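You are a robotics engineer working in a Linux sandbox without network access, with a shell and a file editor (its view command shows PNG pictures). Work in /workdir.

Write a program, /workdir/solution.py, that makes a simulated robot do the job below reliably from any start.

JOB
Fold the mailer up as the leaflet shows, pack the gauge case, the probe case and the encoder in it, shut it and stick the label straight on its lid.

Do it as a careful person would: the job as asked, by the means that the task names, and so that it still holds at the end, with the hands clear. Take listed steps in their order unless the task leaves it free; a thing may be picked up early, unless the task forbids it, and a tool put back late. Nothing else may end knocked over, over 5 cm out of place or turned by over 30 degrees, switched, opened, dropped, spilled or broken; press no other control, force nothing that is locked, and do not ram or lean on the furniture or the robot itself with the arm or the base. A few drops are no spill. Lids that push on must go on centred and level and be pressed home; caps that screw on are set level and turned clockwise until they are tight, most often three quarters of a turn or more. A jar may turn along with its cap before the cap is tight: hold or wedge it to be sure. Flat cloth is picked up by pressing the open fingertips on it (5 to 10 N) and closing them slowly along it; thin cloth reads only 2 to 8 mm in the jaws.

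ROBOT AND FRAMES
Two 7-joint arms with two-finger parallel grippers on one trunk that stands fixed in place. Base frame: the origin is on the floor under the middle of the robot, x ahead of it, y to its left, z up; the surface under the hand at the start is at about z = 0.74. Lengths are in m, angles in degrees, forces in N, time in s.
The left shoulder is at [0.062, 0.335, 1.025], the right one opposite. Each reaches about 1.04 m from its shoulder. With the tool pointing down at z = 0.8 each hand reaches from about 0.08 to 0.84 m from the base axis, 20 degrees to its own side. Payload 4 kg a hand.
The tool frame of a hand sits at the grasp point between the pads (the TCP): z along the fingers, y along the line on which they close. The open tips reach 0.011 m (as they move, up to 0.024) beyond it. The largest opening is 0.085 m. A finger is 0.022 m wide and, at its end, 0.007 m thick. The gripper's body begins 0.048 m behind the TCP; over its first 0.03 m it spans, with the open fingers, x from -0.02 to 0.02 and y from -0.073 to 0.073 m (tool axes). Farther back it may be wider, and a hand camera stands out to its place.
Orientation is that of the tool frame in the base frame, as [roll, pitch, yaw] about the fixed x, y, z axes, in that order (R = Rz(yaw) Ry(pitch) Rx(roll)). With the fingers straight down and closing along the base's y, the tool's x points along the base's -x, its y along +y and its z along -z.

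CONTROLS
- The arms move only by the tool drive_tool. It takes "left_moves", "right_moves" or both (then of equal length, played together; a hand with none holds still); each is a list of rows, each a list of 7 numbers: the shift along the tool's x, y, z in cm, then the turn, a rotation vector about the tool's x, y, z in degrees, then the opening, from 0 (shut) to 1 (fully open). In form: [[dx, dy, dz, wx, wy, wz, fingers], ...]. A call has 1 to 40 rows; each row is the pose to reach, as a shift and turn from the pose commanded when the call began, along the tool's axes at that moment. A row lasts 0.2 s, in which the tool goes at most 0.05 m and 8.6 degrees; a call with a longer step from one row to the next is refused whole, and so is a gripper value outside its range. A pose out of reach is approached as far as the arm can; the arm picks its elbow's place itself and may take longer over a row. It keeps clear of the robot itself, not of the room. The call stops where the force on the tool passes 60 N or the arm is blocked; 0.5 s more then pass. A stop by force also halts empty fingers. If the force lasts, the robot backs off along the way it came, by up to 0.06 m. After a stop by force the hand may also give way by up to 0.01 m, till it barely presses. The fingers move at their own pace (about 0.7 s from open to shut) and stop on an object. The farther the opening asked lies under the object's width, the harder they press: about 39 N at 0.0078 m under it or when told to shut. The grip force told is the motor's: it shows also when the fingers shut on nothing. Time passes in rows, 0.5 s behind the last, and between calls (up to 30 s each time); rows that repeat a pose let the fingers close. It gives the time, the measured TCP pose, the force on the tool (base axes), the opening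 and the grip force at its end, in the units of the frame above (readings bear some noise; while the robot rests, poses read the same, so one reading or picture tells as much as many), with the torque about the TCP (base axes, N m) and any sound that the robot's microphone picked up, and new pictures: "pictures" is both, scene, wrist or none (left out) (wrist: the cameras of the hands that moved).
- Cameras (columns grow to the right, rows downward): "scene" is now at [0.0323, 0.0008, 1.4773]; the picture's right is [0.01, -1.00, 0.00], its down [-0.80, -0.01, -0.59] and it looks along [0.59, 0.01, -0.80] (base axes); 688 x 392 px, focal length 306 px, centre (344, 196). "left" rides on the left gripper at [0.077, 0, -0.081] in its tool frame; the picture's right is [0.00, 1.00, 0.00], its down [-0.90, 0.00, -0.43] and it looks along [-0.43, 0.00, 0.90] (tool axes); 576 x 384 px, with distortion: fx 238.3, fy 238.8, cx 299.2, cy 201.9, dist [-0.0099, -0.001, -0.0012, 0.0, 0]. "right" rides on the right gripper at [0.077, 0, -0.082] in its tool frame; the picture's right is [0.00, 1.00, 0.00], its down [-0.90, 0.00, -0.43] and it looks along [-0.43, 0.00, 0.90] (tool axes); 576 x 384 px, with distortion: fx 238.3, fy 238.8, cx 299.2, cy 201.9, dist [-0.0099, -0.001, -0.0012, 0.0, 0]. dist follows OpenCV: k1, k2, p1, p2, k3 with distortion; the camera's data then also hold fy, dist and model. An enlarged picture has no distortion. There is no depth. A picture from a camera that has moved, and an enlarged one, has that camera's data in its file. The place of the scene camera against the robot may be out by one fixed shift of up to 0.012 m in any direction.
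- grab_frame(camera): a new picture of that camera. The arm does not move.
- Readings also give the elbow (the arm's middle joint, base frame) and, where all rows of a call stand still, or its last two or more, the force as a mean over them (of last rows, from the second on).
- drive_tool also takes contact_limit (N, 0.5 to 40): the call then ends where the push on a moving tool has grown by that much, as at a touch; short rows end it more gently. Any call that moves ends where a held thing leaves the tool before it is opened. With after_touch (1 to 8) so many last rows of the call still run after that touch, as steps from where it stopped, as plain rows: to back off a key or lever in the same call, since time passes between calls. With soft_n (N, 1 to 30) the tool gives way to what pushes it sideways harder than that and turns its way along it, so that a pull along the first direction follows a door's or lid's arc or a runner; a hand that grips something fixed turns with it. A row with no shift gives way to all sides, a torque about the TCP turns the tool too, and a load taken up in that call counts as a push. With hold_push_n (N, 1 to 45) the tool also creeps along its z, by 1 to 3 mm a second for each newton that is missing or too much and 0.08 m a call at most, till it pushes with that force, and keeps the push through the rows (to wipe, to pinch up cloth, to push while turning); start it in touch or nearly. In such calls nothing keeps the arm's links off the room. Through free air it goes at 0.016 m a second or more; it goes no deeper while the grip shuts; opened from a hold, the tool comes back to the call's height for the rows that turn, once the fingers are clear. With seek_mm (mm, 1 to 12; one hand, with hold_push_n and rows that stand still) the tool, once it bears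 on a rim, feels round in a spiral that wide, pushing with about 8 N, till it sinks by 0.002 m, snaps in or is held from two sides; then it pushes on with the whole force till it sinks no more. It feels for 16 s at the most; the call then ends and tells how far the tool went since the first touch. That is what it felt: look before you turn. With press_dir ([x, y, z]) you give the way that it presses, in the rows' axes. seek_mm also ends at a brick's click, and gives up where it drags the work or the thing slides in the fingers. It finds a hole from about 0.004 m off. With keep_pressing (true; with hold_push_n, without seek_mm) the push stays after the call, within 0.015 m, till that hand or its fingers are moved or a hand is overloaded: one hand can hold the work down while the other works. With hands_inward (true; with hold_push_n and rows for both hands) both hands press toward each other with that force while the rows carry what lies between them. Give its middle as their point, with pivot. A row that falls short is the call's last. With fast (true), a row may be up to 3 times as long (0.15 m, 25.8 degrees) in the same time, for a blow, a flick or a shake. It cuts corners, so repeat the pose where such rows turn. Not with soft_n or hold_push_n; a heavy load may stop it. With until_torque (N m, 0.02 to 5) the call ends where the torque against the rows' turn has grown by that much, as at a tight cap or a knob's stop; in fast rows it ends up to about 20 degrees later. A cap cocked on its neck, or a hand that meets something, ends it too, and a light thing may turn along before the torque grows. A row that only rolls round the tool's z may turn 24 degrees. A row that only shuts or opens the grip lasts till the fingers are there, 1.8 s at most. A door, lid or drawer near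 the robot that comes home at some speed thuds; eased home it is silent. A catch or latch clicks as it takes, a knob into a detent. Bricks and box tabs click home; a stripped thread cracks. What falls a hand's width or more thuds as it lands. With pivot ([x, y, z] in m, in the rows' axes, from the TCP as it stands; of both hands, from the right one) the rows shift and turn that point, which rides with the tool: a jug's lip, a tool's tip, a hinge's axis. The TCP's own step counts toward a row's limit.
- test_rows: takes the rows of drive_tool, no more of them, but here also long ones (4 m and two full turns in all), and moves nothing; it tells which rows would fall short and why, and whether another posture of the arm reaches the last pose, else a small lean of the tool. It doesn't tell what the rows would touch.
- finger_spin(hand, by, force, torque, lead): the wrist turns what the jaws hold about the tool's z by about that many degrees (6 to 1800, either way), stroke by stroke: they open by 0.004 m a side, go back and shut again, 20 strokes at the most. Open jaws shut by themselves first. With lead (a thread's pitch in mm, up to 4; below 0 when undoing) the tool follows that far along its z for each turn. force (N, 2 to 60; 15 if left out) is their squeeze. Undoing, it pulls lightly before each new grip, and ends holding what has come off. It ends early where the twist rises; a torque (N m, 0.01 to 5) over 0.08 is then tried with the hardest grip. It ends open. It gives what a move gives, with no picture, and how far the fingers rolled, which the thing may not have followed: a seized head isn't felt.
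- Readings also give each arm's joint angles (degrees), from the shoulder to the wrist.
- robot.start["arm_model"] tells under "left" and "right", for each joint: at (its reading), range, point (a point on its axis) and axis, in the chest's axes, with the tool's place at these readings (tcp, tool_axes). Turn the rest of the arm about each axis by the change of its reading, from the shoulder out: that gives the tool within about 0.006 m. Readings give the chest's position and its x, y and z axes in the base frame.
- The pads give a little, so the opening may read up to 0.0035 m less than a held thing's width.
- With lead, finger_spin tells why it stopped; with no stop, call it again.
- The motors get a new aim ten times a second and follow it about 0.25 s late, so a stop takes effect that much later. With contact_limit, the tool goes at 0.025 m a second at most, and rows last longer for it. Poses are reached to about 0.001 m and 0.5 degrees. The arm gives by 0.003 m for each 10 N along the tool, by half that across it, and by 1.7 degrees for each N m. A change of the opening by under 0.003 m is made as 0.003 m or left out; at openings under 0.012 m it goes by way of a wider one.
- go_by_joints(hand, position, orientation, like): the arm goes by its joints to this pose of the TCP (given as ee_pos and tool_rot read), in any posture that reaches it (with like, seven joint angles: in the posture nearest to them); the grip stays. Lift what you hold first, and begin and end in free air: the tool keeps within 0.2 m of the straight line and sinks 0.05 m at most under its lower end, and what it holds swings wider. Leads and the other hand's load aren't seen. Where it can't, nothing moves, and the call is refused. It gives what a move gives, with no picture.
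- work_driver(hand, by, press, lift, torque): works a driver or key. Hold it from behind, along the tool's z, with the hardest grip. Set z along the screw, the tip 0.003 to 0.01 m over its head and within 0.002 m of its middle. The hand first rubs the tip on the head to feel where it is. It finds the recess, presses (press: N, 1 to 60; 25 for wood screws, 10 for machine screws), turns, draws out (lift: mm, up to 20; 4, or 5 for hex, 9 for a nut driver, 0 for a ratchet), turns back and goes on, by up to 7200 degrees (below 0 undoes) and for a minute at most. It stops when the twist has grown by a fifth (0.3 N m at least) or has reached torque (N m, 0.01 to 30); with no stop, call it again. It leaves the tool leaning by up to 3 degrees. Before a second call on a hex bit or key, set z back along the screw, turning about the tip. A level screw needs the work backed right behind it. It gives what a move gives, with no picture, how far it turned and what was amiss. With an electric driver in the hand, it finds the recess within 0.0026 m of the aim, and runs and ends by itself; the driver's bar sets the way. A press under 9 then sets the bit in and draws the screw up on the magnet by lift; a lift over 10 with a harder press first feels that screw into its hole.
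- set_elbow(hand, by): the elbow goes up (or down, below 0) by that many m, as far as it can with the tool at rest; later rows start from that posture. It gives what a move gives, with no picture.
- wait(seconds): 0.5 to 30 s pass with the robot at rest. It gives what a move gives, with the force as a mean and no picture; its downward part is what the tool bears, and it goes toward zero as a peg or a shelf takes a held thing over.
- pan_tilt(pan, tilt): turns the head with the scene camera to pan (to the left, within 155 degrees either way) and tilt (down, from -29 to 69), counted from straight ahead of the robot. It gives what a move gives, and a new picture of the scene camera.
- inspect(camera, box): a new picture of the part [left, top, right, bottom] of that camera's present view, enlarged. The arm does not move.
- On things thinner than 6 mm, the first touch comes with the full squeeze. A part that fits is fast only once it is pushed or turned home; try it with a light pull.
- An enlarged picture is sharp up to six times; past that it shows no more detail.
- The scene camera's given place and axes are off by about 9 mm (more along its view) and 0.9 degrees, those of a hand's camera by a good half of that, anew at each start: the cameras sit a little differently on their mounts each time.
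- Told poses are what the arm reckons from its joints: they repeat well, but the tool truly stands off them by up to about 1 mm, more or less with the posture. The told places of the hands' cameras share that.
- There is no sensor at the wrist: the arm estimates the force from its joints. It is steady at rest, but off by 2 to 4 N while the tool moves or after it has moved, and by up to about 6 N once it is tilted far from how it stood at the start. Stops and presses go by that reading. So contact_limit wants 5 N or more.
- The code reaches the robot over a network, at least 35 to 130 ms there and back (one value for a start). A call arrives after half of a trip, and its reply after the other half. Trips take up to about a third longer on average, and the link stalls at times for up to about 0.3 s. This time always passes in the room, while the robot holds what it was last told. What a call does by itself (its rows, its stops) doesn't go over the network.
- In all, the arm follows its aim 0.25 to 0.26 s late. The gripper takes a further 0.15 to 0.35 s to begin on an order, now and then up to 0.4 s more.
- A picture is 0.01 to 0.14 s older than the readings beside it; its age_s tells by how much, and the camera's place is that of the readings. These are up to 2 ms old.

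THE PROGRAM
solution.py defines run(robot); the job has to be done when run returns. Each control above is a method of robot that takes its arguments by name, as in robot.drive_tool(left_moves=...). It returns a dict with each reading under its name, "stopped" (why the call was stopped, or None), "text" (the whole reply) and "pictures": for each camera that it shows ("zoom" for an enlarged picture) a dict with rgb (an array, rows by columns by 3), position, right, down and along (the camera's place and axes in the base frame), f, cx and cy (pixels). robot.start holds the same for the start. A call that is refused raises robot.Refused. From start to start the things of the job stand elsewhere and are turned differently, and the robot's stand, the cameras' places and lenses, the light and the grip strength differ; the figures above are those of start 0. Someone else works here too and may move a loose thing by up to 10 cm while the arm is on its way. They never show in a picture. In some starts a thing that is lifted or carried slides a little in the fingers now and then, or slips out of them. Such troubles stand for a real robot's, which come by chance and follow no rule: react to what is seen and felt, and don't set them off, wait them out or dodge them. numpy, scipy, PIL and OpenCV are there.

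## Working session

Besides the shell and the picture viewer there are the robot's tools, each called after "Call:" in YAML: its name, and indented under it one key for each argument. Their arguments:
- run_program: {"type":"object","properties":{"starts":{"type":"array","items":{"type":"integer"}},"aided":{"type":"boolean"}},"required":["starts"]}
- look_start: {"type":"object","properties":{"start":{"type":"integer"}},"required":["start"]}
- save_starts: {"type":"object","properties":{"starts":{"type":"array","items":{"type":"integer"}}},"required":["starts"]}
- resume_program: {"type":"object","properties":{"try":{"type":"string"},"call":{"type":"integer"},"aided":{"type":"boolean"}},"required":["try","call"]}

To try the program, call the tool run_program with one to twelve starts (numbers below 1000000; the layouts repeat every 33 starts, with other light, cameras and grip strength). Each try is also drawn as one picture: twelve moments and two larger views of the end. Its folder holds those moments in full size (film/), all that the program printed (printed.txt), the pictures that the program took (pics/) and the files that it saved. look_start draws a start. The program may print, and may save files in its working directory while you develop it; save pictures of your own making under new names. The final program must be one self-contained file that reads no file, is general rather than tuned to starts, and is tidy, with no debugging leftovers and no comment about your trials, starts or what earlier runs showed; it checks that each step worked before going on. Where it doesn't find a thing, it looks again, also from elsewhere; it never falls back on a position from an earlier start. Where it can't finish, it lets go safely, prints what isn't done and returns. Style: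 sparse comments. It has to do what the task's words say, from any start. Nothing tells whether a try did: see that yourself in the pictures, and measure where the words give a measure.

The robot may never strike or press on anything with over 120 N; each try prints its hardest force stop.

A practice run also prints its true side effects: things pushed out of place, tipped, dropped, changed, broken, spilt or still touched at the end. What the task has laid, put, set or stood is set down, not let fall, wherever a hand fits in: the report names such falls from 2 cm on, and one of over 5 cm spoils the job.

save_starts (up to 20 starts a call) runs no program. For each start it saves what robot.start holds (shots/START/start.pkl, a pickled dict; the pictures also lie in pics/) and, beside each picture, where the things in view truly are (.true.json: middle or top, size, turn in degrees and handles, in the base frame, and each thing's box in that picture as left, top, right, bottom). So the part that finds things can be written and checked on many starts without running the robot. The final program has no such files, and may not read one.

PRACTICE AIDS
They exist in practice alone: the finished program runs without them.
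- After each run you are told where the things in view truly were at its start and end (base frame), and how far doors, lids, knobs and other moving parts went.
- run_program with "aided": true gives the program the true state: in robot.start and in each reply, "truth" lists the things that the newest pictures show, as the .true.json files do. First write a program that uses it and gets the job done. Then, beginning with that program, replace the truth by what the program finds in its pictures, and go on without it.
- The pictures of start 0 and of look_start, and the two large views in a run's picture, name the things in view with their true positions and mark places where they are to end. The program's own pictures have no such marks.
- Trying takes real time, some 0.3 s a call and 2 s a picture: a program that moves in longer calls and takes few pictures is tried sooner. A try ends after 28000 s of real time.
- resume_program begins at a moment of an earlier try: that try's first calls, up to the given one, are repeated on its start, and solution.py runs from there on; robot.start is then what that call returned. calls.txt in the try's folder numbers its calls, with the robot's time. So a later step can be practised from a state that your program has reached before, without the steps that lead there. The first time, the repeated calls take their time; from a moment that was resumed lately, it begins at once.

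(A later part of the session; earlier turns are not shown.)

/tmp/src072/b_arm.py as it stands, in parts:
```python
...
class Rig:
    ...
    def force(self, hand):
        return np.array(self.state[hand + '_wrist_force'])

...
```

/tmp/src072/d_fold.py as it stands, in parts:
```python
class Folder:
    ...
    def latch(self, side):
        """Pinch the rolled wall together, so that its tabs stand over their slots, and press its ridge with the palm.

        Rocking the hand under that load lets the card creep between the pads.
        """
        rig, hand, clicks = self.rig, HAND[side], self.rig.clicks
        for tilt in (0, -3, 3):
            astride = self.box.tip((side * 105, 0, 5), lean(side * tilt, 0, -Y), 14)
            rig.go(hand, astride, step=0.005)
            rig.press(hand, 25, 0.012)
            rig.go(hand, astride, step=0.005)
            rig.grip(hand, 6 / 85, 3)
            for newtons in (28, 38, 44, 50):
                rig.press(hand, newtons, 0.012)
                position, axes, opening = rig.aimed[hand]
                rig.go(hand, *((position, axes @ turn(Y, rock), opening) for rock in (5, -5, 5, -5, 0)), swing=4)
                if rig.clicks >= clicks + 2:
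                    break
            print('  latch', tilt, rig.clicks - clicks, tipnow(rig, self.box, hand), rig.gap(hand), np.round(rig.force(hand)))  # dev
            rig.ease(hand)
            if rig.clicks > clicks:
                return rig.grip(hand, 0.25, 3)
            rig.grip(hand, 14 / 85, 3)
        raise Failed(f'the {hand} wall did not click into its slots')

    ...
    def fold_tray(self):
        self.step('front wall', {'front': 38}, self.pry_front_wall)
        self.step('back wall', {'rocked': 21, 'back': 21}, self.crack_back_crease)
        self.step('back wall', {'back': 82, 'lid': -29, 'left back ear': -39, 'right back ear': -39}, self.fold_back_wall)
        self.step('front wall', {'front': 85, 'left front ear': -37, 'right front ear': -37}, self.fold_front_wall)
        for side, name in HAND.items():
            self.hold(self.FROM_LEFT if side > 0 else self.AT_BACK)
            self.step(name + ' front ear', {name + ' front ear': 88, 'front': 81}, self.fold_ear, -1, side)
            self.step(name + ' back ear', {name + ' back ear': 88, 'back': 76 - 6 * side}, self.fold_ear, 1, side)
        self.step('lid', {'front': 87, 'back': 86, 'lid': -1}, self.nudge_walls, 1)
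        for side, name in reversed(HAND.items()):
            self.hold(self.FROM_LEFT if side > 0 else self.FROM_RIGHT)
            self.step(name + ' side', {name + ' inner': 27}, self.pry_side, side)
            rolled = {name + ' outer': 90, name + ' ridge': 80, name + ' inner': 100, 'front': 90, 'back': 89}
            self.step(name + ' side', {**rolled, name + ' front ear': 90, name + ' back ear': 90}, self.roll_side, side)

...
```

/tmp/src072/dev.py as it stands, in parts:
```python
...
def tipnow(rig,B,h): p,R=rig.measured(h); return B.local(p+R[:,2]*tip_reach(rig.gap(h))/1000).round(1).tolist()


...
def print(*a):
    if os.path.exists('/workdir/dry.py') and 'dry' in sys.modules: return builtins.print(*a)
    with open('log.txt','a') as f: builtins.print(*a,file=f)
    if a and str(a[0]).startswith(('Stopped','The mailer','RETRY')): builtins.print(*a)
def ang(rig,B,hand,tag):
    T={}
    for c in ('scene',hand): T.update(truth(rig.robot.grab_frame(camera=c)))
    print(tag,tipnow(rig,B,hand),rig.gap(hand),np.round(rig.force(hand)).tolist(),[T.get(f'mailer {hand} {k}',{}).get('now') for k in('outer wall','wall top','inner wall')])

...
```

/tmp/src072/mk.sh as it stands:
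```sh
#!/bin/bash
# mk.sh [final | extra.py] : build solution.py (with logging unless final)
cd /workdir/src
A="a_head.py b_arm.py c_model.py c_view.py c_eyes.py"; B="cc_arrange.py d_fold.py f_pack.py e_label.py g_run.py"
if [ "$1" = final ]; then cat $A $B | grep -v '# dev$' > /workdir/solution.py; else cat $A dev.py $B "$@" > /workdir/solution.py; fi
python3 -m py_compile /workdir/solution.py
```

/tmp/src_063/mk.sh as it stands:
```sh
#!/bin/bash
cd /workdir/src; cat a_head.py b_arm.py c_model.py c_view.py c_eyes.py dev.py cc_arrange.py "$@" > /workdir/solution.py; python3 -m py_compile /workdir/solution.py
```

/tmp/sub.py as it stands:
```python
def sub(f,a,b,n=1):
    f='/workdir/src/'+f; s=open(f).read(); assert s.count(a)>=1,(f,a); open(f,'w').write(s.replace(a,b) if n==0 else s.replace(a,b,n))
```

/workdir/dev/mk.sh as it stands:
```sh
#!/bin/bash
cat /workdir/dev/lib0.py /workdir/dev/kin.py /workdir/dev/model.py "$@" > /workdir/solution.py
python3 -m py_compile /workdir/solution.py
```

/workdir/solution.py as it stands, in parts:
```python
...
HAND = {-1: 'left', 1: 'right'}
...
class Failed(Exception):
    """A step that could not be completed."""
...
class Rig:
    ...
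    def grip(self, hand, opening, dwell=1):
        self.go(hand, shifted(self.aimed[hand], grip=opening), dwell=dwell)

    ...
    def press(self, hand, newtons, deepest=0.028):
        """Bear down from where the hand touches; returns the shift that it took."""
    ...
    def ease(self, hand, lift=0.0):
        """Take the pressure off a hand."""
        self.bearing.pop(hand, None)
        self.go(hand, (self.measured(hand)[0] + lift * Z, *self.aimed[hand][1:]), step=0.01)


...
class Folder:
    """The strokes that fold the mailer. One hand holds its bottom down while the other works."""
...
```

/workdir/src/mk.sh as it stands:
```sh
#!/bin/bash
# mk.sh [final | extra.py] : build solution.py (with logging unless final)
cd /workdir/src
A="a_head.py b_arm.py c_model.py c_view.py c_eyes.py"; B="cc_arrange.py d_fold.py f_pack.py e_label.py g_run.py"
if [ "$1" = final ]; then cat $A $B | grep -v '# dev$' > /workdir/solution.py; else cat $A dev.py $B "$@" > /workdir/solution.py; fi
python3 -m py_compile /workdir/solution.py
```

```bash
cd /workdir; cp -r src /tmp/src073; cp solution.py /tmp/solution073.py
cat > /tmp/x2.py <<'EOF'
_latch=Folder.latch
def latch2(self, side):
    _latch(self, side)
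    rig, hand = self.rig, HAND[side]
    ang(rig,self.box,hand,'SEAT after click')
    p,R,_=rig.aimed[hand]
    rig.grip(hand,14/85,3)
    for n in (25,35,45,52):
        rig.press(hand,n,0.014)
        ang(rig,self.box,hand,f'SEAT {n}')
    rig.ease(hand,0.003)
    ang(rig,self.box,hand,'SEAT eased')
    rig.grip(hand,0.25,3)
    ang(rig,self.box,hand,'SEAT open')
Folder.latch=latch2
def stop(self): raise Failed('experiment over')
Folder.fold_lid=stop
EOF
src/mk.sh /tmp/x2.py; tail -30 src/g_run.py
```

```text
    """Set down whatever is held, and take the hands away."""
    for hand in HAND.values():
        rig.ease(hand)
        if rig.gap(hand) > 20 and rig.state[hand + '_grip_force'] > 10:
            rig.go(hand, shifted(rig.aimed[hand], (TABLE + 0.02 - rig.aimed[hand][0][2]) * Z), step=0.01, contact_limit=8)
        rig.grip(hand, min(1.0, (rig.gap(hand) + 15) / 85), 4)
        rig.go(hand, shifted(rig.aimed[hand], -0.1 * rig.aimed[hand][1][:, 2]), step=0.01, contact_limit=15)
    rig.stand_clear()


def run(robot):
    rig = Rig(robot)
    eyes = Eyes(rig)
    arranger, folder, labeller = Arranger(rig, eyes), Folder(rig, eyes), Labeller(rig, eyes)
    steps = [('lay the blank ready', (rig.draw_elbow_in, rig.stand_clear, eyes.calibrate, arranger.prepare)),
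             ('fold the mailer', (folder.fold_tray, folder.fold_lid)),
             ('pack the three things', (Packer(rig, eyes, arranger).pack,)),
             ('shut the lid', (folder.shut,)),
             ('stick the label on', (labeller.take, labeller.stick))]
    for number, (_, parts) in enumerate(steps):
        try:
            for part in parts:
                part()
        except (Failed, robot.Refused) as trouble:
            FAILED(rig, eyes, trouble)  # dev
            print(f'Stopped: {trouble}. Not done: {", ".join(name for name, _ in steps[number:])}.')
            with suppress(Failed, robot.Refused):
                let_go(rig)
            return
    print('The mailer is folded, packed, shut and labelled.')
```

Call:
run_program:
  starts: [21,22,23]
  aided: true

```text
start 21: the program ran to its end; ended at 607 s after 306 calls; force stops 0; side effects: none; picture: runs/074_start21/film.png
truly, at the start (base frame, m): mailer middle [0.508, 0.038, 0.741], turned -99.0 degrees; gauge case middle [0.576, 0.374, 0.748], turned -89.0 degrees; mailer inside top [0.512, 0.037, 0.743], turned -99.0 degrees; probe case middle [0.576, 0.494, 0.748], turned 136.0 degrees; encoder middle [0.722, 0.242, 0.748], turned 41.0 degrees; label middle [0.718, -0.34, 0.815], turned -74.0 degrees; mailer left inner wall middle [0.543, 0.263, 0.741], turned to 0.0 degrees (shut 90.0, open 0.0); mailer right outer wall middle [0.486, -0.106, 0.741], turned to -0.0 degrees (shut 90.0, open 0.0); mailer right front ear middle [0.386, -0.08, 0.741], turned to -0.0 degrees (shut 90.0, open 0.0); mailer left wall top middle [0.537, 0.223, 0.741], turned to 0.0 degrees (shut 90.0, open 0.0); mailer left front ear middle [0.427, 0.187, 0.741], turned to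 -0.0 degrees (shut 90.0, open 0.0); mailer right wall top middle [0.48, -0.147, 0.741], turned to 0.0 degrees (shut 90.0, open 0.0); mailer left outer wall middle [0.53, 0.182, 0.741], turned to -0.0 degrees (shut 90.0, open 0.0); mailer right inner wall middle [0.474, -0.187, 0.741], turned to 0.0 degrees (shut 90.0, open 0.0); mailer front wall middle [0.406, 0.054, 0.741], turned to 0.0 degrees (shut 90.0, open 0.0); mailer right back ear middle [0.59, -0.111, 0.741], turned to 0.0 degrees (shut 90.0, open 0.0)
truly, at the end (base frame, m): mailer middle [0.498, 0.039, 0.741], turned -93.0 degrees; gauge case middle [0.661, 0.369, 0.748], turned -89.0 degrees; mailer inside top [0.502, 0.039, 0.743], turned -93.0 degrees; probe case middle [0.576, 0.494, 0.748], turned 136.0 degrees; encoder middle [0.779, 0.364, 0.748], turned 41.0 degrees; label middle [0.718, -0.34, 0.815], turned -74.0 degrees; mailer left lid wing middle [0.574, 0.161, 0.882], turned to 1.0 degrees (shut 90.0, open 0.0); mailer left wall top middle [0.503, 0.144, 0.816], turned to 93.7 degrees (shut 90.0, open 0.0); mailer right lid wing middle [0.563, -0.089, 0.882], turned to 0.1 degrees (shut 90.0, open 0.0); mailer tuck flap middle [0.574, 0.036, 0.98], turned to 0.0 degrees (shut 90.0, open 0.0); mailer left front ear middle [0.466, 0.146, 0.778], turned to 89.6 degrees (shut 90.0, open 0.0); mailer left outer wall middle [0.503, 0.147, 0.779], turned to 89.7 degrees (shut 90.0, open 0.0); mailer left inner wall middle [0.503, 0.14, 0.779], turned to 85.8 degrees (shut 90.0, open 0.0); mailer right wall top middle [0.493, -0.066, 0.816], turned to 92.9 degrees (shut 90.0, open 0.0); mailer lid middle [0.569, 0.036, 0.881], turned to -2.3 degrees (shut 90.0, open 0.0); mailer right front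 ear middle [0.456, -0.064, 0.778], turned to 89.6 degrees (shut 90.0, open 0.0)
truly, parts that move: mailer left inner wall turns from 90 (shut) to 0 (open) degrees: 0 at the start, -0.1 to 124.7 on the way, 85.8 at the end; mailer right outer wall turns from 90 (shut) to 0 (open) degrees: -0 at the start, -0 to 90.3 on the way, 89.6 at the end; mailer right front ear turns from 90 (shut) to 0 (open) degrees: -0 at the start, -77.5 to 169.4 on the way, 89.6 at the end; mailer left wall top turns from 90 (shut) to 0 (open) degrees: 0 at the start, 0 to 94.7 on the way, 93.7 at the end; mailer left front ear turns from 90 (shut) to 0 (open) degrees: -0 at the start, -77.5 to 169.8 on the way, 89.6 at the end; mailer right wall top turns from 90 (shut) to 0 (open) degrees: 0 at the start, 0 to 94 on the way, 92.9 at the end; mailer left outer wall turns from 90 (shut) to 0 (open) degrees: -0 at the start, -0 to 90.4 on the way, 89.7 at the end; mailer right inner wall turns from 90 (shut) to 0 (open) degrees: 0 at the start, 0 to 121.9 on the way, 86.5 at the end
Stopped: experiment over. Not done: fold the mailer, pack the three things, shut the lid, stick the label on.

start 22: the program ran to its end; ended at 596 s after 291 calls; force stops 0; side effects: none; picture: runs/074_start22/film.png
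truly, at the start (base frame, m): mailer middle [0.512, 0.007, 0.741], turned -95.0 degrees; gauge case middle [0.431, 0.397, 0.748], turned 85.0 degrees; mailer inside top [0.516, 0.007, 0.743], turned -95.0 degrees; probe case middle [0.587, 0.396, 0.748], turned -7.0 degrees; encoder middle [0.748, 0.4, 0.748], turned 25.0 degrees; label middle [0.689, -0.429, 0.815], turned -73.0 degrees; mailer right front ear middle [0.399, -0.12, 0.741], turned to -0.0 degrees (shut 90.0, open 0.0); mailer front wall middle [0.409, 0.015, 0.741], turned to 0.0 degrees (shut 90.0, open 0.0); mailer right outer wall middle [0.5, -0.139, 0.741], turned to 0.0 degrees (shut 90.0, open 0.0); mailer right wall top middle [0.497, -0.179, 0.741], turned to 0.0 degrees (shut 90.0, open 0.0); mailer left inner wall middle [0.53, 0.233, 0.741], turned to 0.0 degrees (shut 90.0, open 0.0); mailer right back ear middle [0.604, -0.136, 0.741], turned to 0.0 degrees (shut 90.0, open 0.0); mailer right inner wall middle [0.494, -0.219, 0.741], turned to 0.0 degrees (shut 90.0, open 0.0); mailer back wall middle [0.616, -0.001, 0.741], turned to -0.0 degrees (shut 90.0, open 0.0); mailer left wall top middle [0.527, 0.193, 0.741], turned to 0.0 degrees (shut 90.0, open 0.0); mailer left front ear middle [0.42, 0.15, 0.741], turned to -0.0 degrees (shut 90.0, open 0.0)
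truly, at the end (base frame, m): mailer middle [0.442, 0.033, 0.741], turned -92.0 degrees; gauge case middle [0.429, 0.418, 0.748], turned 85.0 degrees; mailer inside top [0.446, 0.033, 0.743], turned -92.0 degrees; probe case middle [0.587, 0.396, 0.748], turned -7.0 degrees; encoder middle [0.748, 0.4, 0.748], turned 25.0 degrees; label middle [0.689, -0.429, 0.815], turned -73.0 degrees; mailer left lid wing middle [0.517, 0.156, 0.882], turned to 1.0 degrees (shut 90.0, open 0.0); mailer right lid wing middle [0.509, -0.095, 0.882], turned to 0.1 degrees (shut 90.0, open 0.0); mailer left wall top middle [0.446, 0.138, 0.816], turned to 93.6 degrees (shut 90.0, open 0.0); mailer tuck flap middle [0.519, 0.03, 0.98], turned to 0.0 degrees (shut 90.0, open 0.0); mailer left outer wall middle [0.446, 0.142, 0.779], turned to 89.7 degrees (shut 90.0, open 0.0); mailer left front ear middle [0.409, 0.139, 0.778], turned to 89.6 degrees (shut 90.0, open 0.0); mailer left inner wall middle [0.446, 0.134, 0.779], turned to 85.9 degrees (shut 90.0, open 0.0); mailer right wall top middle [0.439, -0.072, 0.816], turned to 92.7 degrees (shut 90.0, open 0.0); mailer lid middle [0.513, 0.031, 0.881], turned to -2.4 degrees (shut 90.0, open 0.0); mailer right outer wall middle [0.439, -0.075, 0.779], turned to 89.6 degrees (shut 90.0, open 0.0)
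truly, parts that move: mailer right front ear turns from 90 (shut) to 0 (open) degrees: -0 at the start, -78.1 to 169.6 on the way, 89.6 at the end; mailer front wall turns from 90 (shut) to 0 (open) degrees: 0 at the start, -0.1 to 161.6 on the way, 89.1 at the end; mailer right outer wall turns from 90 (shut) to 0 (open) degrees: 0 at the start, 0 to 90.4 on the way, 89.6 at the end; mailer right wall top turns from 90 (shut) to 0 (open) degrees: 0 at the start, 0 to 93.9 on the way, 92.7 at the end; mailer left inner wall turns from 90 (shut) to 0 (open) degrees: 0 at the start, -0.1 to 122.7 on the way, 85.9 at the end; mailer right back ear turns from 90 (shut) to 0 (open) degrees: 0 at the start, -78.8 to 165.9 on the way, 89.6 at the end; mailer right inner wall turns from 90 (shut) to 0 (open) degrees: 0 at the start, -0.1 to 124.1 on the way, 86.8 at the end; mailer back wall turns from 90 (shut) to 0 (open) degrees: -0 at the start, -0 to 162.1 on the way, 89.3 at the end
Stopped: experiment over. Not done: fold the mailer, pack the three things, shut the lid, stick the label on.

start 23: the program ran to its end; ended at 612 s after 304 calls; force stops 0; side effects: none; picture: runs/074_start23/film.png
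truly, at the start (base frame, m): mailer middle [0.56, -0.033, 0.741], turned -92.0 degrees; gauge case middle [0.51, 0.298, 0.748], turned -99.0 degrees; mailer inside top [0.564, -0.033, 0.743], turned -92.0 degrees; probe case middle [0.723, 0.348, 0.748], turned 97.0 degrees; encoder middle [0.618, 0.445, 0.748], turned -15.0 degrees; label middle [0.768, -0.375, 0.815], turned -51.0 degrees; mailer right outer wall middle [0.555, -0.179, 0.741], turned to 0.0 degrees (shut 90.0, open 0.0); mailer right front ear middle [0.453, -0.164, 0.741], turned to -0.0 degrees (shut 90.0, open 0.0); mailer right wall top middle [0.554, -0.22, 0.741], turned to 0.0 degrees (shut 90.0, open 0.0); mailer right inner wall middle [0.553, -0.26, 0.741], turned to 0.0 degrees (shut 90.0, open 0.0); mailer front wall middle [0.456, -0.029, 0.741], turned to 0.0 degrees (shut 90.0, open 0.0); mailer right back ear middle [0.658, -0.171, 0.741], turned to 0.0 degrees (shut 90.0, open 0.0); mailer back wall middle [0.664, -0.036, 0.741], turned to -0.0 degrees (shut 90.0, open 0.0); mailer left inner wall middle [0.567, 0.194, 0.741], turned to 0.0 degrees (shut 90.0, open 0.0); mailer left wall top middle [0.566, 0.154, 0.741], turned to 0.0 degrees (shut 90.0, open 0.0); mailer right lid wing middle [0.763, -0.165, 0.741], turned to 0.0 degrees (shut 90.0, open 0.0)
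truly, at the end (base frame, m): mailer middle [0.48, 0.039, 0.741], turned -91.0 degrees; gauge case middle [0.509, 0.416, 0.748], turned -99.0 degrees; mailer inside top [0.484, 0.039, 0.743], turned -91.0 degrees; probe case middle [0.719, 0.376, 0.748], turned 98.0 degrees; encoder middle [0.618, 0.445, 0.748], turned -15.0 degrees; label middle [0.768, -0.375, 0.815], turned -51.0 degrees; mailer left lid wing middle [0.552, 0.163, 0.882], turned to 1.0 degrees (shut 90.0, open 0.0); mailer left wall top middle [0.481, 0.144, 0.816], turned to 93.7 degrees (shut 90.0, open 0.0); mailer tuck flap middle [0.556, 0.038, 0.98], turned to -0.0 degrees (shut 90.0, open 0.0); mailer right lid wing middle [0.549, -0.088, 0.882], turned to 0.1 degrees (shut 90.0, open 0.0); mailer left front ear middle [0.444, 0.144, 0.778], turned to 89.6 degrees (shut 90.0, open 0.0); mailer left outer wall middle [0.481, 0.147, 0.779], turned to 89.7 degrees (shut 90.0, open 0.0); mailer left inner wall middle [0.481, 0.14, 0.779], turned to 85.8 degrees (shut 90.0, open 0.0); mailer lid middle [0.551, 0.038, 0.881], turned to -2.5 degrees (shut 90.0, open 0.0); mailer right wall top middle [0.478, -0.066, 0.816], turned to 93.0 degrees (shut 90.0, open 0.0); mailer right outer wall middle [0.478, -0.07, 0.779], turned to 89.6 degrees (shut 90.0, open 0.0)
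truly, parts that move: mailer right outer wall turns from 90 (shut) to 0 (open) degrees: 0 at the start, 0 to 90.3 on the way, 89.6 at the end; mailer right front ear turns from 90 (shut) to 0 (open) degrees: -0 at the start, -78.1 to 170.3 on the way, 89.6 at the end; mailer right wall top turns from 90 (shut) to 0 (open) degrees: 0 at the start, 0 to 94.2 on the way, 93 at the end; mailer right inner wall turns from 90 (shut) to 0 (open) degrees: 0 at the start, 0 to 121.9 on the way, 86.4 at the end; mailer front wall turns from 90 (shut) to 0 (open) degrees: 0 at the start, -0.9 to 161.6 on the way, 89.1 at the end; mailer right back ear turns from 90 (shut) to 0 (open) degrees: 0 at the start, -78.9 to 165.9 on the way, 89.6 at the end; mailer back wall turns from 90 (shut) to 0 (open) degrees: -0 at the start, -0 to 161.9 on the way, 89.3 at the end; mailer left inner wall turns from 90 (shut) to 0 (open) degrees: 0 at the start, -0.1 to 123 on the way, 85.8 at the end
Stopped: experiment over. Not done: fold the mailer, pack the three things, shut the lid, stick the label on.
```

```bash
cd /workdir; for s in 21 22 23; do grep -h "SEAT\|latch" runs/074_start$s/log.txt; done
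```

```text
  latch 0 2 [105.7, 3.6, 4.8] 9.2 [-1. -2. 38.]
SEAT after click [105.0, 1.9, 5.6] 20.8 [-4.0, 1.0, 1.0] [89.6, 92.1, 87.4]
SEAT 25 [104.1, 3.2, 4.9] 14.0 [-3.0, 1.0, 24.0] [90.0, 92.1, 87.4]
SEAT 35 [103.4, 3.4, 4.7] 14.0 [-4.0, 0.0, 35.0] [90.3, 93.0, 87.3]
SEAT 45 [103.3, 3.3, 4.5] 14.0 [-3.0, -0.0, 44.0] [90.3, 93.9, 86.4]
SEAT 52 [103.3, 3.5, 4.2] 14.0 [-3.0, -1.0, 51.0] [90.3, 94.0, 86.3]
SEAT eased [103.9, 4.7, 6.8] 14.0 [-0.0, 1.0, -3.0] [89.6, 93.1, 86.3]
SEAT open [103.7, 3.9, 7.0] 20.8 [0.0, 1.0, -3.0] [89.6, 93.1, 86.3]
  latch 0 2 [-106.9, 3.9, 5.2] 9.2 [ 2.  2. 22.]
SEAT after click [-106.1, 2.8, 5.9] 21.5 [-2.0, -1.0, 4.0] [89.9, 82.6, 96.8]
SEAT 25 [-105.7, 3.8, 5.0] 13.5 [-5.0, -1.0, 24.0] [90.1, 85.7, 94.6]
SEAT 35 [-105.8, 4.2, 4.5] 13.5 [-5.0, -2.0, 34.0] [90.0, 91.1, 89.2]
SEAT 45 [-106.1, 4.6, 4.2] 13.5 [-5.0, -2.0, 45.0] [89.7, 94.5, 85.8]
SEAT 52 [-106.0, 4.0, 3.8] 13.5 [-5.0, -2.0, 52.0] [89.7, 94.7, 85.6]
SEAT eased [-107.2, 4.2, 5.9] 13.5 [1.0, -2.0, -1.0] [89.6, 93.7, 85.7]
SEAT open [-106.9, 4.5, 6.5] 21.5 [0.0, -2.0, -1.0] [89.6, 93.7, 85.7]
  latch 0 2 [105.8, 2.5, 5.3] 9.299999999999999 [ 1. -4. 23.]
SEAT after click [105.3, 0.8, 6.2] 21.8 [-2.0, -2.0, 3.0] [89.8, 82.7, 96.7]
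SEAT 25 [103.8, 1.9, 5.1] 13.4 [-2.0, -2.0, 25.0] [90.3, 86.5, 93.8]
SEAT 35 [103.6, 2.4, 4.6] 13.4 [-1.0, -3.0, 34.0] [90.3, 90.3, 90.0]
SEAT 45 [103.5, 2.3, 4.1] 14.1 [-2.0, -3.0, 45.0] [90.3, 93.9, 86.4]
SEAT 52 [103.5, 1.9, 4.0] 14.1 [-1.0, -3.0, 51.0] [90.3, 93.9, 86.4]
SEAT eased [103.5, 1.7, 6.6] 14.1 [-0.0, -2.0, -1.0] [89.6, 93.0, 86.5]
SEAT open [102.7, 2.4, 7.6] 20.8 [0.0, -1.0, -0.0] [89.6, 92.9, 86.5]
  latch 0 2 [-107.7, 4.0, 5.4] 9.299999999999999 [ 2.  9. 20.]
SEAT after click [-106.7, 3.6, 6.3] 21.8 [-1.0, 1.0, 1.0] [89.7, 82.5, 96.9]
SEAT 25 [-105.9, 4.2, 5.1] 14.4 [-1.0, 1.0, 26.0] [89.7, 87.3, 93.0]
SEAT 35 [-105.9, 4.4, 4.5] 14.4 [-0.0, 2.0, 36.0] [89.7, 91.9, 88.4]
SEAT 45 [-105.7, 4.7, 4.3] 14.4 [-1.0, 1.0, 43.0] [89.7, 94.1, 86.2]
SEAT 52 [-105.7, 3.9, 3.8] 14.4 [-2.0, 2.0, 55.0] [89.7, 94.6, 85.7]
SEAT eased [-105.7, 3.1, 6.6] 14.4 [-2.0, 1.0, 0.0] [89.6, 93.7, 85.8]
SEAT open [-105.6, 4.0, 7.3] 21.8 [-2.0, 1.0, 0.0] [89.6, 93.7, 85.8]
  latch 0 2 [107.1, 4.0, 5.7] 9.5 [ 2. -4. 22.]
SEAT after click [107.4, 3.1, 6.5] 21.7 [-2.0, 0.0, 3.0] [89.7, 80.6, 98.8]
SEAT 25 [105.8, 4.0, 5.3] 13.700000000000001 [-4.0, -0.0, 25.0] [90.3, 86.3, 94.0]
SEAT 35 [105.6, 4.8, 4.7] 13.700000000000001 [-3.0, -1.0, 35.0] [90.3, 91.1, 89.2]
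SEAT 45 [105.5, 5.0, 4.5] 13.700000000000001 [-3.0, -2.0, 43.0] [90.3, 93.8, 86.6]
SEAT 52 [105.3, 4.5, 4.0] 13.700000000000001 [-2.0, -1.0, 52.0] [90.2, 94.2, 86.1]
SEAT eased [106.4, 5.3, 6.4] 13.700000000000001 [0.0, -0.0, -1.0] [89.6, 93.3, 86.1]
SEAT open [106.3, 4.8, 6.9] 21.7 [1.0, 0.0, -0.0] [89.6, 93.3, 86.1]
  latch 0 2 [-108.0, 3.0, 5.5] 9.1 [ 1.  8. 26.]
SEAT after click [-106.4, 2.2, 6.6] 21.7 [-4.0, -1.0, 2.0] [89.7, 81.3, 98.1]
SEAT 25 [-106.6, 2.9, 5.5] 13.700000000000001 [-2.0, -1.0, 24.0] [89.7, 86.4, 93.9]
SEAT 35 [-106.5, 3.1, 4.9] 13.700000000000001 [-2.0, -2.0, 33.0] [89.7, 90.4, 90.0]
SEAT 45 [-106.3, 3.4, 4.5] 13.700000000000001 [-4.0, -1.0, 45.0] [89.7, 94.5, 85.8]
SEAT 52 [-106.3, 3.5, 4.5] 13.700000000000001 [-4.0, -2.0, 50.0] [89.7, 94.6, 85.7]
SEAT eased [-106.3, 3.2, 8.0] 14.1 [-2.0, 3.0, -3.0] [89.6, 93.7, 85.8]
SEAT open [-105.8, 3.2, 8.3] 21.3 [-2.0, -0.0, -1.0] [89.6, 93.7, 85.8]
```

```bash
cd /workdir/src; python3 - <<'EOF'
import sys; sys.path.insert(0,'/tmp')
from sub import sub
sub('d_fold.py', """            rig.ease(hand)
            if rig.clicks > clicks:
                return rig.grip(hand, 0.25, 3)
            rig.grip(hand, 14 / 85, 3)
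""", """            rig.ease(hand)
            rig.grip(hand, 14 / 85, 3)
            if rig.clicks > clicks:
                rig.press(hand, 38, 0.024)
                print('  seat', tipnow(rig, self.box, hand), np.round(rig.force(hand)))  # dev
                rig.ease(hand)
                return rig.grip(hand, 0.25, 3)
""")
sub('d_fold.py', "name + ' ridge': 80, name + ' inner': 100,", "name + ' ridge': 90, name + ' inner': 90,")
sub('d_fold.py', """        Rocking the hand under that load lets the card creep between the pads.
""", """        Rocking the hand under that load lets the card creep between the pads. A last press lays the ridge flat.
""")
EOF
cat e_label.py
```

```text
class Labeller:
    """Peels the label off its feeder by the front right corner and sticks it on the lid."""

    THIRD = 100 / 3
    ON_FEEDER, ON_LID = 75 * Z, 76 * Z

    def __init__(self, rig, eyes):
        self.rig, self.eyes = rig, eyes
        self.skew, self.camera, self.laying_bend = 0, 1, 45

    @property
    def goal(self):
        """The label's place on the lid, as the leaflet shows it."""
        return self.eyes.box.moved(20, 0, 0)

    def pinch(self, frame, middle, bend, roll=0, gap=0.0, back=0, clear=0):
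        """The pose that holds the corner bent up, its fold line placed as for a label with this middle."""
        along = np.array([-sin(self.skew), cos(self.skew), 0])
        tip = np.array([5.5 + 11 * cos(self.skew), -10.5 - 11 * sin(self.skew), gap / 2 - clear]) - back * along
        R = turn(Y, -roll) @ turn(X, -bend)
        return frame.tip(middle + (X - Y) * self.THIRD / 2 + R @ tip, R @ aim(along, self.camera * np.cross(along, Z)), gap)

    def peeling(self, label, bend):
        wide = min(85, 9 + (23 * sin(bend) + 6) / cos(bend))

        def scoop(risen, **options):
            lag = np.array([0, cos(bend) - cos(risen), sin(risen) - sin(bend)]) * self.THIRD
            return self.pinch(label, self.ON_FEEDER + lag, bend, gap=wide, **options)

        entry = [scoop(0, back=60, clear=7), scoop(0, clear=7)]
        take = [*(scoop(risen) for risen in np.linspace(0, bend, 6)),
                *(self.pinch(label, self.ON_FEEDER, bend, gap=gap) for gap in np.arange(0, wide - 4, 8)[::-1])]
        peel = [self.pinch(label, self.ON_FEEDER + (0, y, z), bend, roll) for y, z, roll in
                ((0, 1, 10), (0, 3, 20), (1, 12, 20), (5, 30, 15), (5, 60, 5), (0, 110, 0))]
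        return entry, take, peel

    def sink(self, place, slope, above=0, **options):
        """The pose in which the label slopes down to the lid, with its far edge where it is to stay."""
        middle = self.ON_LID + 2 * self.THIRD * np.array([0, 1 - cos(slope), sin(slope)]) + above * Z
        return self.pinch(place, middle, self.laying_bend, **options)

    def laying(self):
        return [self.sink(self.goal, 45, 30), self.sink(self.goal, 45), self.sink(self.goal, 0)]

    def transfer(self, lifted):
        return [lifted, *(self.rig.raised('right', pose, 0.97) for pose in (lifted, self.sink(self.goal, 45)))]

    def choose_grip(self, label):
        """Settle how to hold the corner; returns its bend and the way on to the lid, if one posture serves for both."""
        chain, options = self.rig.chain['right'], []
        for self.skew, self.camera in ((0, 1), (0, -1), (30, 1), (30, -1)):
            for self.laying_bend in (45, 52, 60):
                laying = chain.best(self.laying())[0]
                if laying < 1.5:
                    break
            for bend in (45, 58, 70):
                entry, take, peel = self.peeling(label, bend)
                taking, onward = [*entry, take[-1], peel[1], peel[-1]], self.transfer(peel[-1]) + self.laying()
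                awkward, grip = (bend - 45) / 15 + self.skew / 30, (self.skew, self.camera, self.laying_bend)
                options += [(chain.best(taking + onward)[0] + awkward, grip, bend, onward),
                            (max(chain.best(taking)[0], laying) + awkward + 3, grip, bend, [])]
        cost, (self.skew, self.camera, self.laying_bend), bend, onward = min(options, key=lambda option: option[0])
        TRACE(self.rig, 'right', (round(cost, 1), self.skew, self.camera, bend, self.laying_bend, len(onward)))  # dev
        return bend, onward

    def peel(self, label):
        rig = self.rig
        bend, onward = self.choose_grip(label)
        entry, take, peel = self.peeling(label, bend)
        rig.approach('right', entry + take + peel + onward, 0.92)
        if rig.go('right', entry[1], step=0.015, contact_limit=14):
            return rig.go('right', entry[0])
        lab(rig, 'in', label)  # dev
        rig.go('right', *take[:6], step=0.005)
        rig.go('right', *take[6:], dwell=4)
        lab(rig, 'shut', label)  # dev
        rig.go('right', *peel, step=0.008, swing=4)
        lab(rig, 'peeled', label)  # dev

    def take(self):
        """Peel the label and bring it over the lid, till the feeder is seen to be bare."""
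        for _ in range(4):
            label = self.eyes.label_closely()
            print('label', tof('label') and off(tof('label'), label))  # dev
            self.peel(label)
            self.rig.approach('right', self.laying(), 0.97)
            if not self.eyes.label_at(label):
                return
            print('RETRY label')  # dev
            self.rig.stand_clear('right')
        raise Failed('the label could not be peeled off')

    def lay(self):
        """Lower the label onto the lid and true it up; returns the place that the hand works to."""
        rig, goal, place = self.rig, self.goal, self.goal
        rig.go('right', self.sink(place, 45, 5), *(self.sink(place, slope) for slope in (45, 36, 27, 18)), step=0.006)
        for _ in range(4):
            seen = self.eyes.label_on_lid(goal, 18)
            print('  sloping', seen and off(goal, seen), SHARES[-1:], inframe(goal, 'label'))  # dev
            if seen is None:
                raise Failed('the label was lost on the way')
            if seen.near(goal, 2.5, 1):
                break
            place = goal.moved(*seen.local(place.origin)[:2], wrap(place.yaw - seen.yaw))
            rig.go('right', self.sink(place, 18), step=0.003, swing=2)
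        rig.go('right', self.sink(place, 9), self.sink(place, 1), step=0.006)
        return place

    def rub_down(self, spots):
        rig, axes = self.rig, lean(-22, 0, -X)
        for x, y in spots:
            touch = self.goal.tip(self.ON_LID + (self.THIRD * x + 10, self.THIRD * y, 4), axes)
            rig.go('left', shifted(rig.aimed['left'], 0.018 * Z), shifted(touch, 0.012 * Z), touch, step=0.012)
            rig.press('left', 10, 0.014)

    def stick(self):
        rig, place = self.rig, self.lay()
        lab(rig, 'laid', self.goal)  # dev
        self.rub_down([(0, 1), (-1, 1), (-1, 0), (-1, -1), (0, 0)])
        rig.go('right', *(self.sink(place, 1, gap=gap) for gap in (6, 12, 18)), dwell=3)
        rig.go('right', self.sink(place, 1, gap=18, back=35), step=0.005)
        aside = shifted(self.sink(place, 1, gap=18, back=60), place.axes @ (0.15, 0, 0.06))
        rig.go('right', rig.chain['right'].within_reach(aside))
        self.rub_down([(1, 1), (1, 0), (0, -1), (1, -1)])
        rig.go('left', shifted(rig.aimed['left'], 0.02 * Z), step=0.008)
        rig.stand_clear()
        self.eyes.track()
        seen = self.eyes.label_on_lid(self.goal)
        print('  stuck', seen and off(self.goal, seen), SHARES[-1:], inframe(box_from_truth(LAST['r']) or self.goal, 'label'))  # dev
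        rig.stand_clear()
        if seen is None or not seen.near(self.goal, 15, 5):
            raise Failed('the label does not lie straight in its place')
```

```bash
cd /workdir/src; cat f_pack.py; cat cc_arrange.py
```

```text
class Packer:
    """Puts the things into the mailer with the left hand."""

    LEAN, LOW = 15, 28
    ROOM = [(0, -150), (-215, -150), (-215, 600), (0, 600)]

    def __init__(self, rig, eyes, arranger):
        self.rig, self.eyes, self.arranger = rig, eyes, arranger

    @property
    def box(self):
        return self.eyes.box

    @property
    def gate(self):
        """The place beside the mailer from which things are lifted into it."""
        return self.box.moved(-255, 0, 0)

    def holding(self, frame, gap, at=(0, 0, 0), turned=np.eye(3)):
        """The pose that holds a thing which lies along the frame's Y, with the middle of its underside here."""
        return frame.tip(at + turned @ (0, 0, 7), turned @ lean(0, -self.LEAN, -Y), gap)

    def gripping(self, thing, *where):
        return shifted(self.holding(where[0], thing.width, *where[1:]), grip=(thing.width - 8) / 85)

    def grasp(self, thing, frame):
        return [self.holding(frame, thing.width + 28, at) for at in ((0, -12, 45), (0, 0, 0))]

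    def carry(self, thing, frame):
        """The way, low over the table, to the gate."""
        twist = wrap(frame.yaw - self.gate.yaw - 70) + 70
        frames = [Frame(*frame.toward(self.gate, t).origin[:2], frame.yaw - t * twist) for t in np.linspace(0, 1, 5)]
        return [self.gripping(thing, frame, (0, 0, self.LOW)) for frame in frames]

    def entry(self, thing, ahead=0):
        """The way in under the tuck flap and down to its place, for a thing that lies this far ahead in the jaws."""
        rests = 3.5 + thing.width / 2 * abs(sin(thing.tilt))
        keys = [(-200, -40, 100, 4, 0), (-110, -52, 112, 8, 0), (0, -50, 112, 12, 0), (0, -8, 98, 12, 0), (0, 0, 72, 12, 0),
                (thing.slot * 0.3, 2, 45, 6, 0.6), (thing.slot * 0.9, 3, rests + 14, 0, 1), (thing.slot, 3, rests, 0, 1)]
        return [self.gripping(thing, self.box, (x, y - ahead, z), turn(Y, tilt * thing.tilt) @ turn(X, pitch))
                for x, y, z, pitch, tilt in keys]

    def choose_end(self, thing, places):
        """The frame in which to take a thing, or None if it has to be slid to a better place first."""
        place, cover, chain = places[thing], self.arranger.cover, self.rig.chain['left']
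        others = cover([other.outline(places[other]) for other in places if other is not thing])
        if ((cover([place.point(rectangle(40, thing.width + 60))]) & others).any()
                or (cover([thing.outline(place)]) & cover([self.box.point(self.ROOM)])).any()):
            return None
        frames = [Frame(*place.origin[:2], place.yaw + turned) for turned in (-90, 90)]
        paths = [[*self.grasp(thing, frame), *self.carry(thing, frame), *self.entry(thing)] for frame in frames]
        free_up_to = max(0.50, place.origin[1] + 0.085)
        costs = [chain.best(path)[0] if self.rig.leftmost(path) < free_up_to else np.inf for path in paths]
        TRACE(self.rig, 'left', np.round(costs, 1))  # dev
        return frames[np.argmin(costs)] if min(costs) < 5 else None

    def held(self, thing):
        return abs(self.rig.gap('left') - thing.width) < 4

    def take(self, thing, frame):
        """Bring a thing to the gate; returns how far ahead it lies in the jaws, or None if it isn't held well."""
        rig, (above, around), way = self.rig, self.grasp(thing, frame), self.carry(thing, frame)
        rig.approach('left', [above, around, *way, *self.entry(thing)], 0.90)
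        if not rig.go('left', around, step=0.015, contact_limit=14):
            rig.go('left', self.gripping(thing, frame), dwell=4)
            TRACE(rig, 'left', f"gap {rig.gap('left')}")  # dev
            if self.held(thing):
                rig.go('left', *way, step=0.02)
            if self.held(thing):
                expected = self.gate.moved(0, 0, 90)
                seen = self.eyes.carried(thing, expected, self.LOW) or expected
                print('  carried', rig.gap('left'), off(self.gate, seen), SHARES[-1:], inframe(self.gate, thing.name))  # dev
                if expected.near(seen, 12, 8):
                    return self.gate.local(seen.origin)[1]
                rig.go('left', self.gripping(thing, self.gate), step=0.01, contact_limit=8)
        rig.grip('left', min(1.0, max(thing.width + 28, rig.gap('left') + 10) / 85), 3)
        return None

    def stow(self, thing, ahead):
        rig, way, loose = self.rig, self.entry(thing, ahead), (thing.width + 7) / 85
        rig.go('left', *way[:-2], step=0.025)
        rig.go('left', *way[-2:], step=0.012, contact_limit=14)
        print('   stow', np.round(rig.force('left')), tipnow(rig, self.box, 'left'), rig.gap('left'))  # dev
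        rig.grip('left', loose, 3)
        rig.go('left', shifted(way[-2], 0.004 * Z, loose), step=0.008)
        rig.go('left', *(shifted(pose, grip=loose) for pose in way[-3::-1]), step=0.025)

    def pack(self):
        self.rig.stand_clear()
        for number, thing in enumerate(THINGS):
            self.eyes.track()
            before = self.eyes.contents()
            for _ in range(7):
                places = self.eyes.things(THINGS[number:])
                print('  thing', tof(thing.name) and off(tof(thing.name), places[thing], 180), places[thing].origin[:2].round(3))  # dev
                frame = self.choose_end(thing, places)
                if frame is None:
                    self.arranger.slide(self.arranger.way_out(thing, places, [], [self.box.point(self.ROOM)], 0.62, 35)[1])
                elif (ahead := self.take(thing, frame)) is not None:
                    self.stow(thing, ahead)
                self.rig.stand_clear('left')
                if self.eyes.contents() > before + 9:
                    print('  packed', round(before), round(self.eyes.contents()), inframe(self.box, thing.name))  # dev
                    break
            else:
                raise Failed(f'the {thing.name} could not be packed')
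        self.eyes.track()


class Arranger:
    """Slides things out of the way, and the flat blank to where both hands can work on it."""

    CELL, CORNER, SHAPE = 0.005, np.array([0.25, -0.60]), (140, 260)
    ROOM_LEFT = [(0, -150), (-315, -150), (-315, 50), (-270, 80), (-270, 600), (0, 600)]
    ROOM_RIGHT = [(0, -110), (360, -110), (360, 65), (325, 65), (325, 160), (200, 160), (200, 280), (0, 280)]
    FEEDER = [(-60, -50), (60, -50), (60, 92), (-60, 92)]

    def __init__(self, rig, eyes):
        self.rig, self.eyes = rig, eyes
        self.cells = self.CORNER + self.CELL * np.moveaxis(np.indices(self.SHAPE), 0, -1)

    def cover(self, outlines):
        mask = np.zeros(self.SHAPE, np.uint8)
        for outline in outlines:
            cv2.fillPoly(mask, [np.round((outline[:, :2] - self.CORNER)[:, ::-1] / self.CELL).astype(np.int32)], 1)
        return mask

    def barred(self, outlines, thing, place, margin):
        """Where the thing's middle cannot be without coming this near to the outlines."""
        shape = thing.outline(Frame(*self.cells[20, 20], place.yaw), margin)
        return cv2.dilate(self.cover(outlines), self.cover([shape])[:41, :41]) > 0

    def workplace(self, label):
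        """The blank's place: clear of the feeder, with its front wall over the table's edge."""
        feeder = self.cover([label.point(self.FEEDER)])
        shoulder = self.rig.chain['right'].shoulder

        def drawback(place):
            x, y, _ = place.origin
            return ((self.cover([place.point(self.ROOM_RIGHT)]) & feeder).sum() / 500 + abs(x - 0.49) + abs(y - 0.035)
                    + 20 * max(0, np.hypot(x - shoulder[0], y - shoulder[1]) - 0.584))

        places = [Frame(self.eyes.edge + x, y, -90) for x in np.linspace(0.055, 0.12, 14) for y in np.linspace(0.01, 0.08, 15)]
        return min(places, key=drawback)

    def way_out(self, thing, places, solid, needed, farthest=0.82, apart=12):
        """The cost and the course of a slide to a place that is within easy reach and outside the needed room."""
        place = places[thing]
        others = [other.outline(places[other]) for other in places if other is not thing]
        x, y = self.cells[..., 0], self.cells[..., 1]
        leftmost = max(0.415, *(spot.origin[1] for spot in places.values()))
        off = (x < self.eyes.edge + 0.045) | (x > max(self.eyes.edge + 0.46, place.origin[0] + 0.01)) | (y > leftmost + 0.005)

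        def near(outlines, margin):
            return self.barred(outlines, thing, place, margin)

        price = 1.0 + 10 * near(solid + others, 14) + 300 * (near(solid + others, 2) | off)
        taken = near(solid + needed, 10) | near(others, apart) | off | (x > farthest) | (y < 0.1)
        cost = np.where(taken, 1e5, 30 * near(others, 35) + 300 * np.maximum(x - 0.66, 0))
        cross = cv2.getStructuringElement(cv2.MORPH_CROSS, (3, 3))
        for _ in range(120):
            cost = np.minimum(cost, np.minimum(cv2.erode(cost, cross) + price, cv2.erode(cost, None) + 1.41 * price))
        course = [tuple(np.round((place.origin[:2] - self.CORNER) / self.CELL).astype(int))]
        while True:
            row, column = course[-1]
            lowest = min(((row + i, column + j) for i in (0, -1, 1) for j in (0, -1, 1)), key=lambda cell: cost[cell])
            if lowest == course[-1]:
                return cost[course[0]], [place.origin[:2], *(self.cells[cell] for cell in course[:0:-3][::-1])]
            course.append(lowest)

    def slide(self, course):
        """Move a thing along the table with a fingertip on its top."""
        rig, chain = self.rig, self.rig.chain['left']
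        yaw = heading(course[0] - chain.shoulder[:2]) - 90
        camera = X if max(course[0][1], course[-1][1]) > 0.33 else -X

        def leaning(tilt):
            path = [Frame(*spot, yaw).tip((0, 0, Thing.HEIGHT + 4 * abs(sin(tilt))), lean(0, -tilt, camera)) for spot in course]
            return [shifted(path[0], -0.05 * path[0][1][:, 2]), *path]

        above, *path = chain.easiest(map(leaning, (10, -10, 25, 35, 45)))
        rig.approach('left', [above, *path], 0.88)
        rig.go('left', path[0], step=0.015)
        depth = rig.press('left', 9, 0.007)
        rig.go('left', *(shifted(pose, depth) for pose in path), dwell=1)
        rig.go('left', shifted(path[-1], 0.004 * Z), chain.within_reach(shifted(path[-1], 0.06 * Z)), step=0.015)

    def clear(self, box, goal):
        """Slide one thing out of the way of the blank and the hands; returns whether it did."""
        places = self.eyes.things(THINGS)
        solid = [box.point(panel) for panel in BLANK.outlines()]
        swept = [box.toward(goal, part).point(panel) for panel in BLANK.outlines() for part in np.linspace(0, 1, 13)]
        needed = [goal.point(self.ROOM_LEFT), *swept]
        room = self.cover(needed)
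        hindering = [thing for thing in THINGS if (room & self.cover([thing.outline(places[thing], 2)])).any()]
        ways = [self.way_out(thing, places, solid, needed) for thing in hindering]
        TRACE(self.rig, 'left', [(round(c), np.round(w[0], 3).tolist(), np.round(w[-1], 3).tolist()) for c, w in ways])  # dev
        for most in (500, 2500):
            courses = [course for cost, course in ways if cost < most]
            if courses:
                self.slide(max(courses, key=lambda course: course[-1][1]))
                return True
        return False

    def drag(self, box, goal):
        """Slide the blank toward its goal under a fingertip of each hand."""
        rig, swing = self.rig, wrap(goal.yaw - box.yaw)
        part = 1 / np.ceil(abs(swing) / 62 + 1e-6)
        far = max(np.linalg.norm(box.local(goal.origin)), 2.5 * abs(swing))
        way = [box.toward(goal, t) for t in np.linspace(0, part * (1.1 + 3 / far), 9)]
        pairs = [((-140, 0), (140, 0)), ((0, 200), (0, -30))]
        spots = max(pairs + [pair[::-1] for pair in pairs], key=lambda pair: unit(np.subtract(*way[4].point(pair)))[1])
        paths = {}
        for (side, hand), spot in zip(HAND.items(), spots):
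            frames = [Frame(*step.point(spot)[:2], wrap(step.yaw - way[4].yaw) - 90) for step in way]
            leaning = [[frame.tip((0, 0, 4 + 11 * sin(tilt)), lean(10 * side, -tilt, Y)) for frame in frames]
                       for tilt in (0, 15, 30, 40)]
            above, *paths[hand] = rig.chain[hand].easiest([shifted(path[0], 0.05 * Z), *path] for path in leaning)
            rig.approach(hand, [above, *paths[hand]], 0.88)
        rig.move({hand: path[:1] for hand, path in paths.items()}, step=0.015)
        depth = {hand: rig.press(hand, 11, 0.010) for hand in paths}
        pressed = {hand: [shifted(pose, depth[hand]) for pose in path] for hand, path in paths.items()}
        rig.move(pressed, step=0.015, swing=4, dwell=1)
        rig.move({hand: [shifted(path[-1], lift * Z) for lift in (0.004, 0.05)] for hand, path in paths.items()}, step=0.012)

    def prepare(self):
        goal = self.workplace(self.eyes.label())
        for _ in range(14):
            self.rig.stand_clear()
            box = self.eyes.blank()
            if self.clear(box, goal):
                continue
            if box.near(goal, 7, 2):
                return
            self.drag(box, goal)
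        raise Failed('the blank could not be brought into place')
```

```bash
cd /workdir; src/mk.sh final; grep -n "def latch" -A32 solution.py
```

```text
1247:    def latch(self, side):
1248-        """Pinch the rolled wall together, so that its tabs stand over their slots, and press its ridge with the palm.
1249-
1250-        Rocking the hand under that load lets the card creep between the pads. A last press lays the ridge flat.
1251-        """
1252-        rig, hand, clicks = self.rig, HAND[side], self.rig.clicks
1253-        for tilt in (0, -3, 3):
1254-            astride = self.box.tip((side * 105, 0, 5), lean(side * tilt, 0, -Y), 14)
1255-            rig.go(hand, astride, step=0.005)
1256-            rig.press(hand, 25, 0.012)
1257-            rig.go(hand, astride, step=0.005)
1258-            rig.grip(hand, 6 / 85, 3)
1259-            for newtons in (28, 38, 44, 50):
1260-                rig.press(hand, newtons, 0.012)
1261-                position, axes, opening = rig.aimed[hand]
1262-                rig.go(hand, *((position, axes @ turn(Y, rock), opening) for rock in (5, -5, 5, -5, 0)), swing=4)
1263-                if rig.clicks >= clicks + 2:
1264-                    break
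1265-            rig.ease(hand)
1266-            rig.grip(hand, 14 / 85, 3)
1267-            if rig.clicks > clicks:
1268-                rig.press(hand, 38, 0.024)
1269-                rig.ease(hand)
1270-                return rig.grip(hand, 0.25, 3)
1271-        raise Failed(f'the {hand} wall did not click into its slots')
1272-
1273-    def bend_wing(self, side):
1274-        """Take a wing by its top edge and turn it forward."""
1275-        rig, box, hand = self.rig, self.box, HAND[side]
1276-
1277-        def pinch(fold, gap=0.0, height=82):
1278-            wing = lid(0, side, 89).beside(97, fold)
1279-            slope = wing.side + 0.2 * wing.out
```

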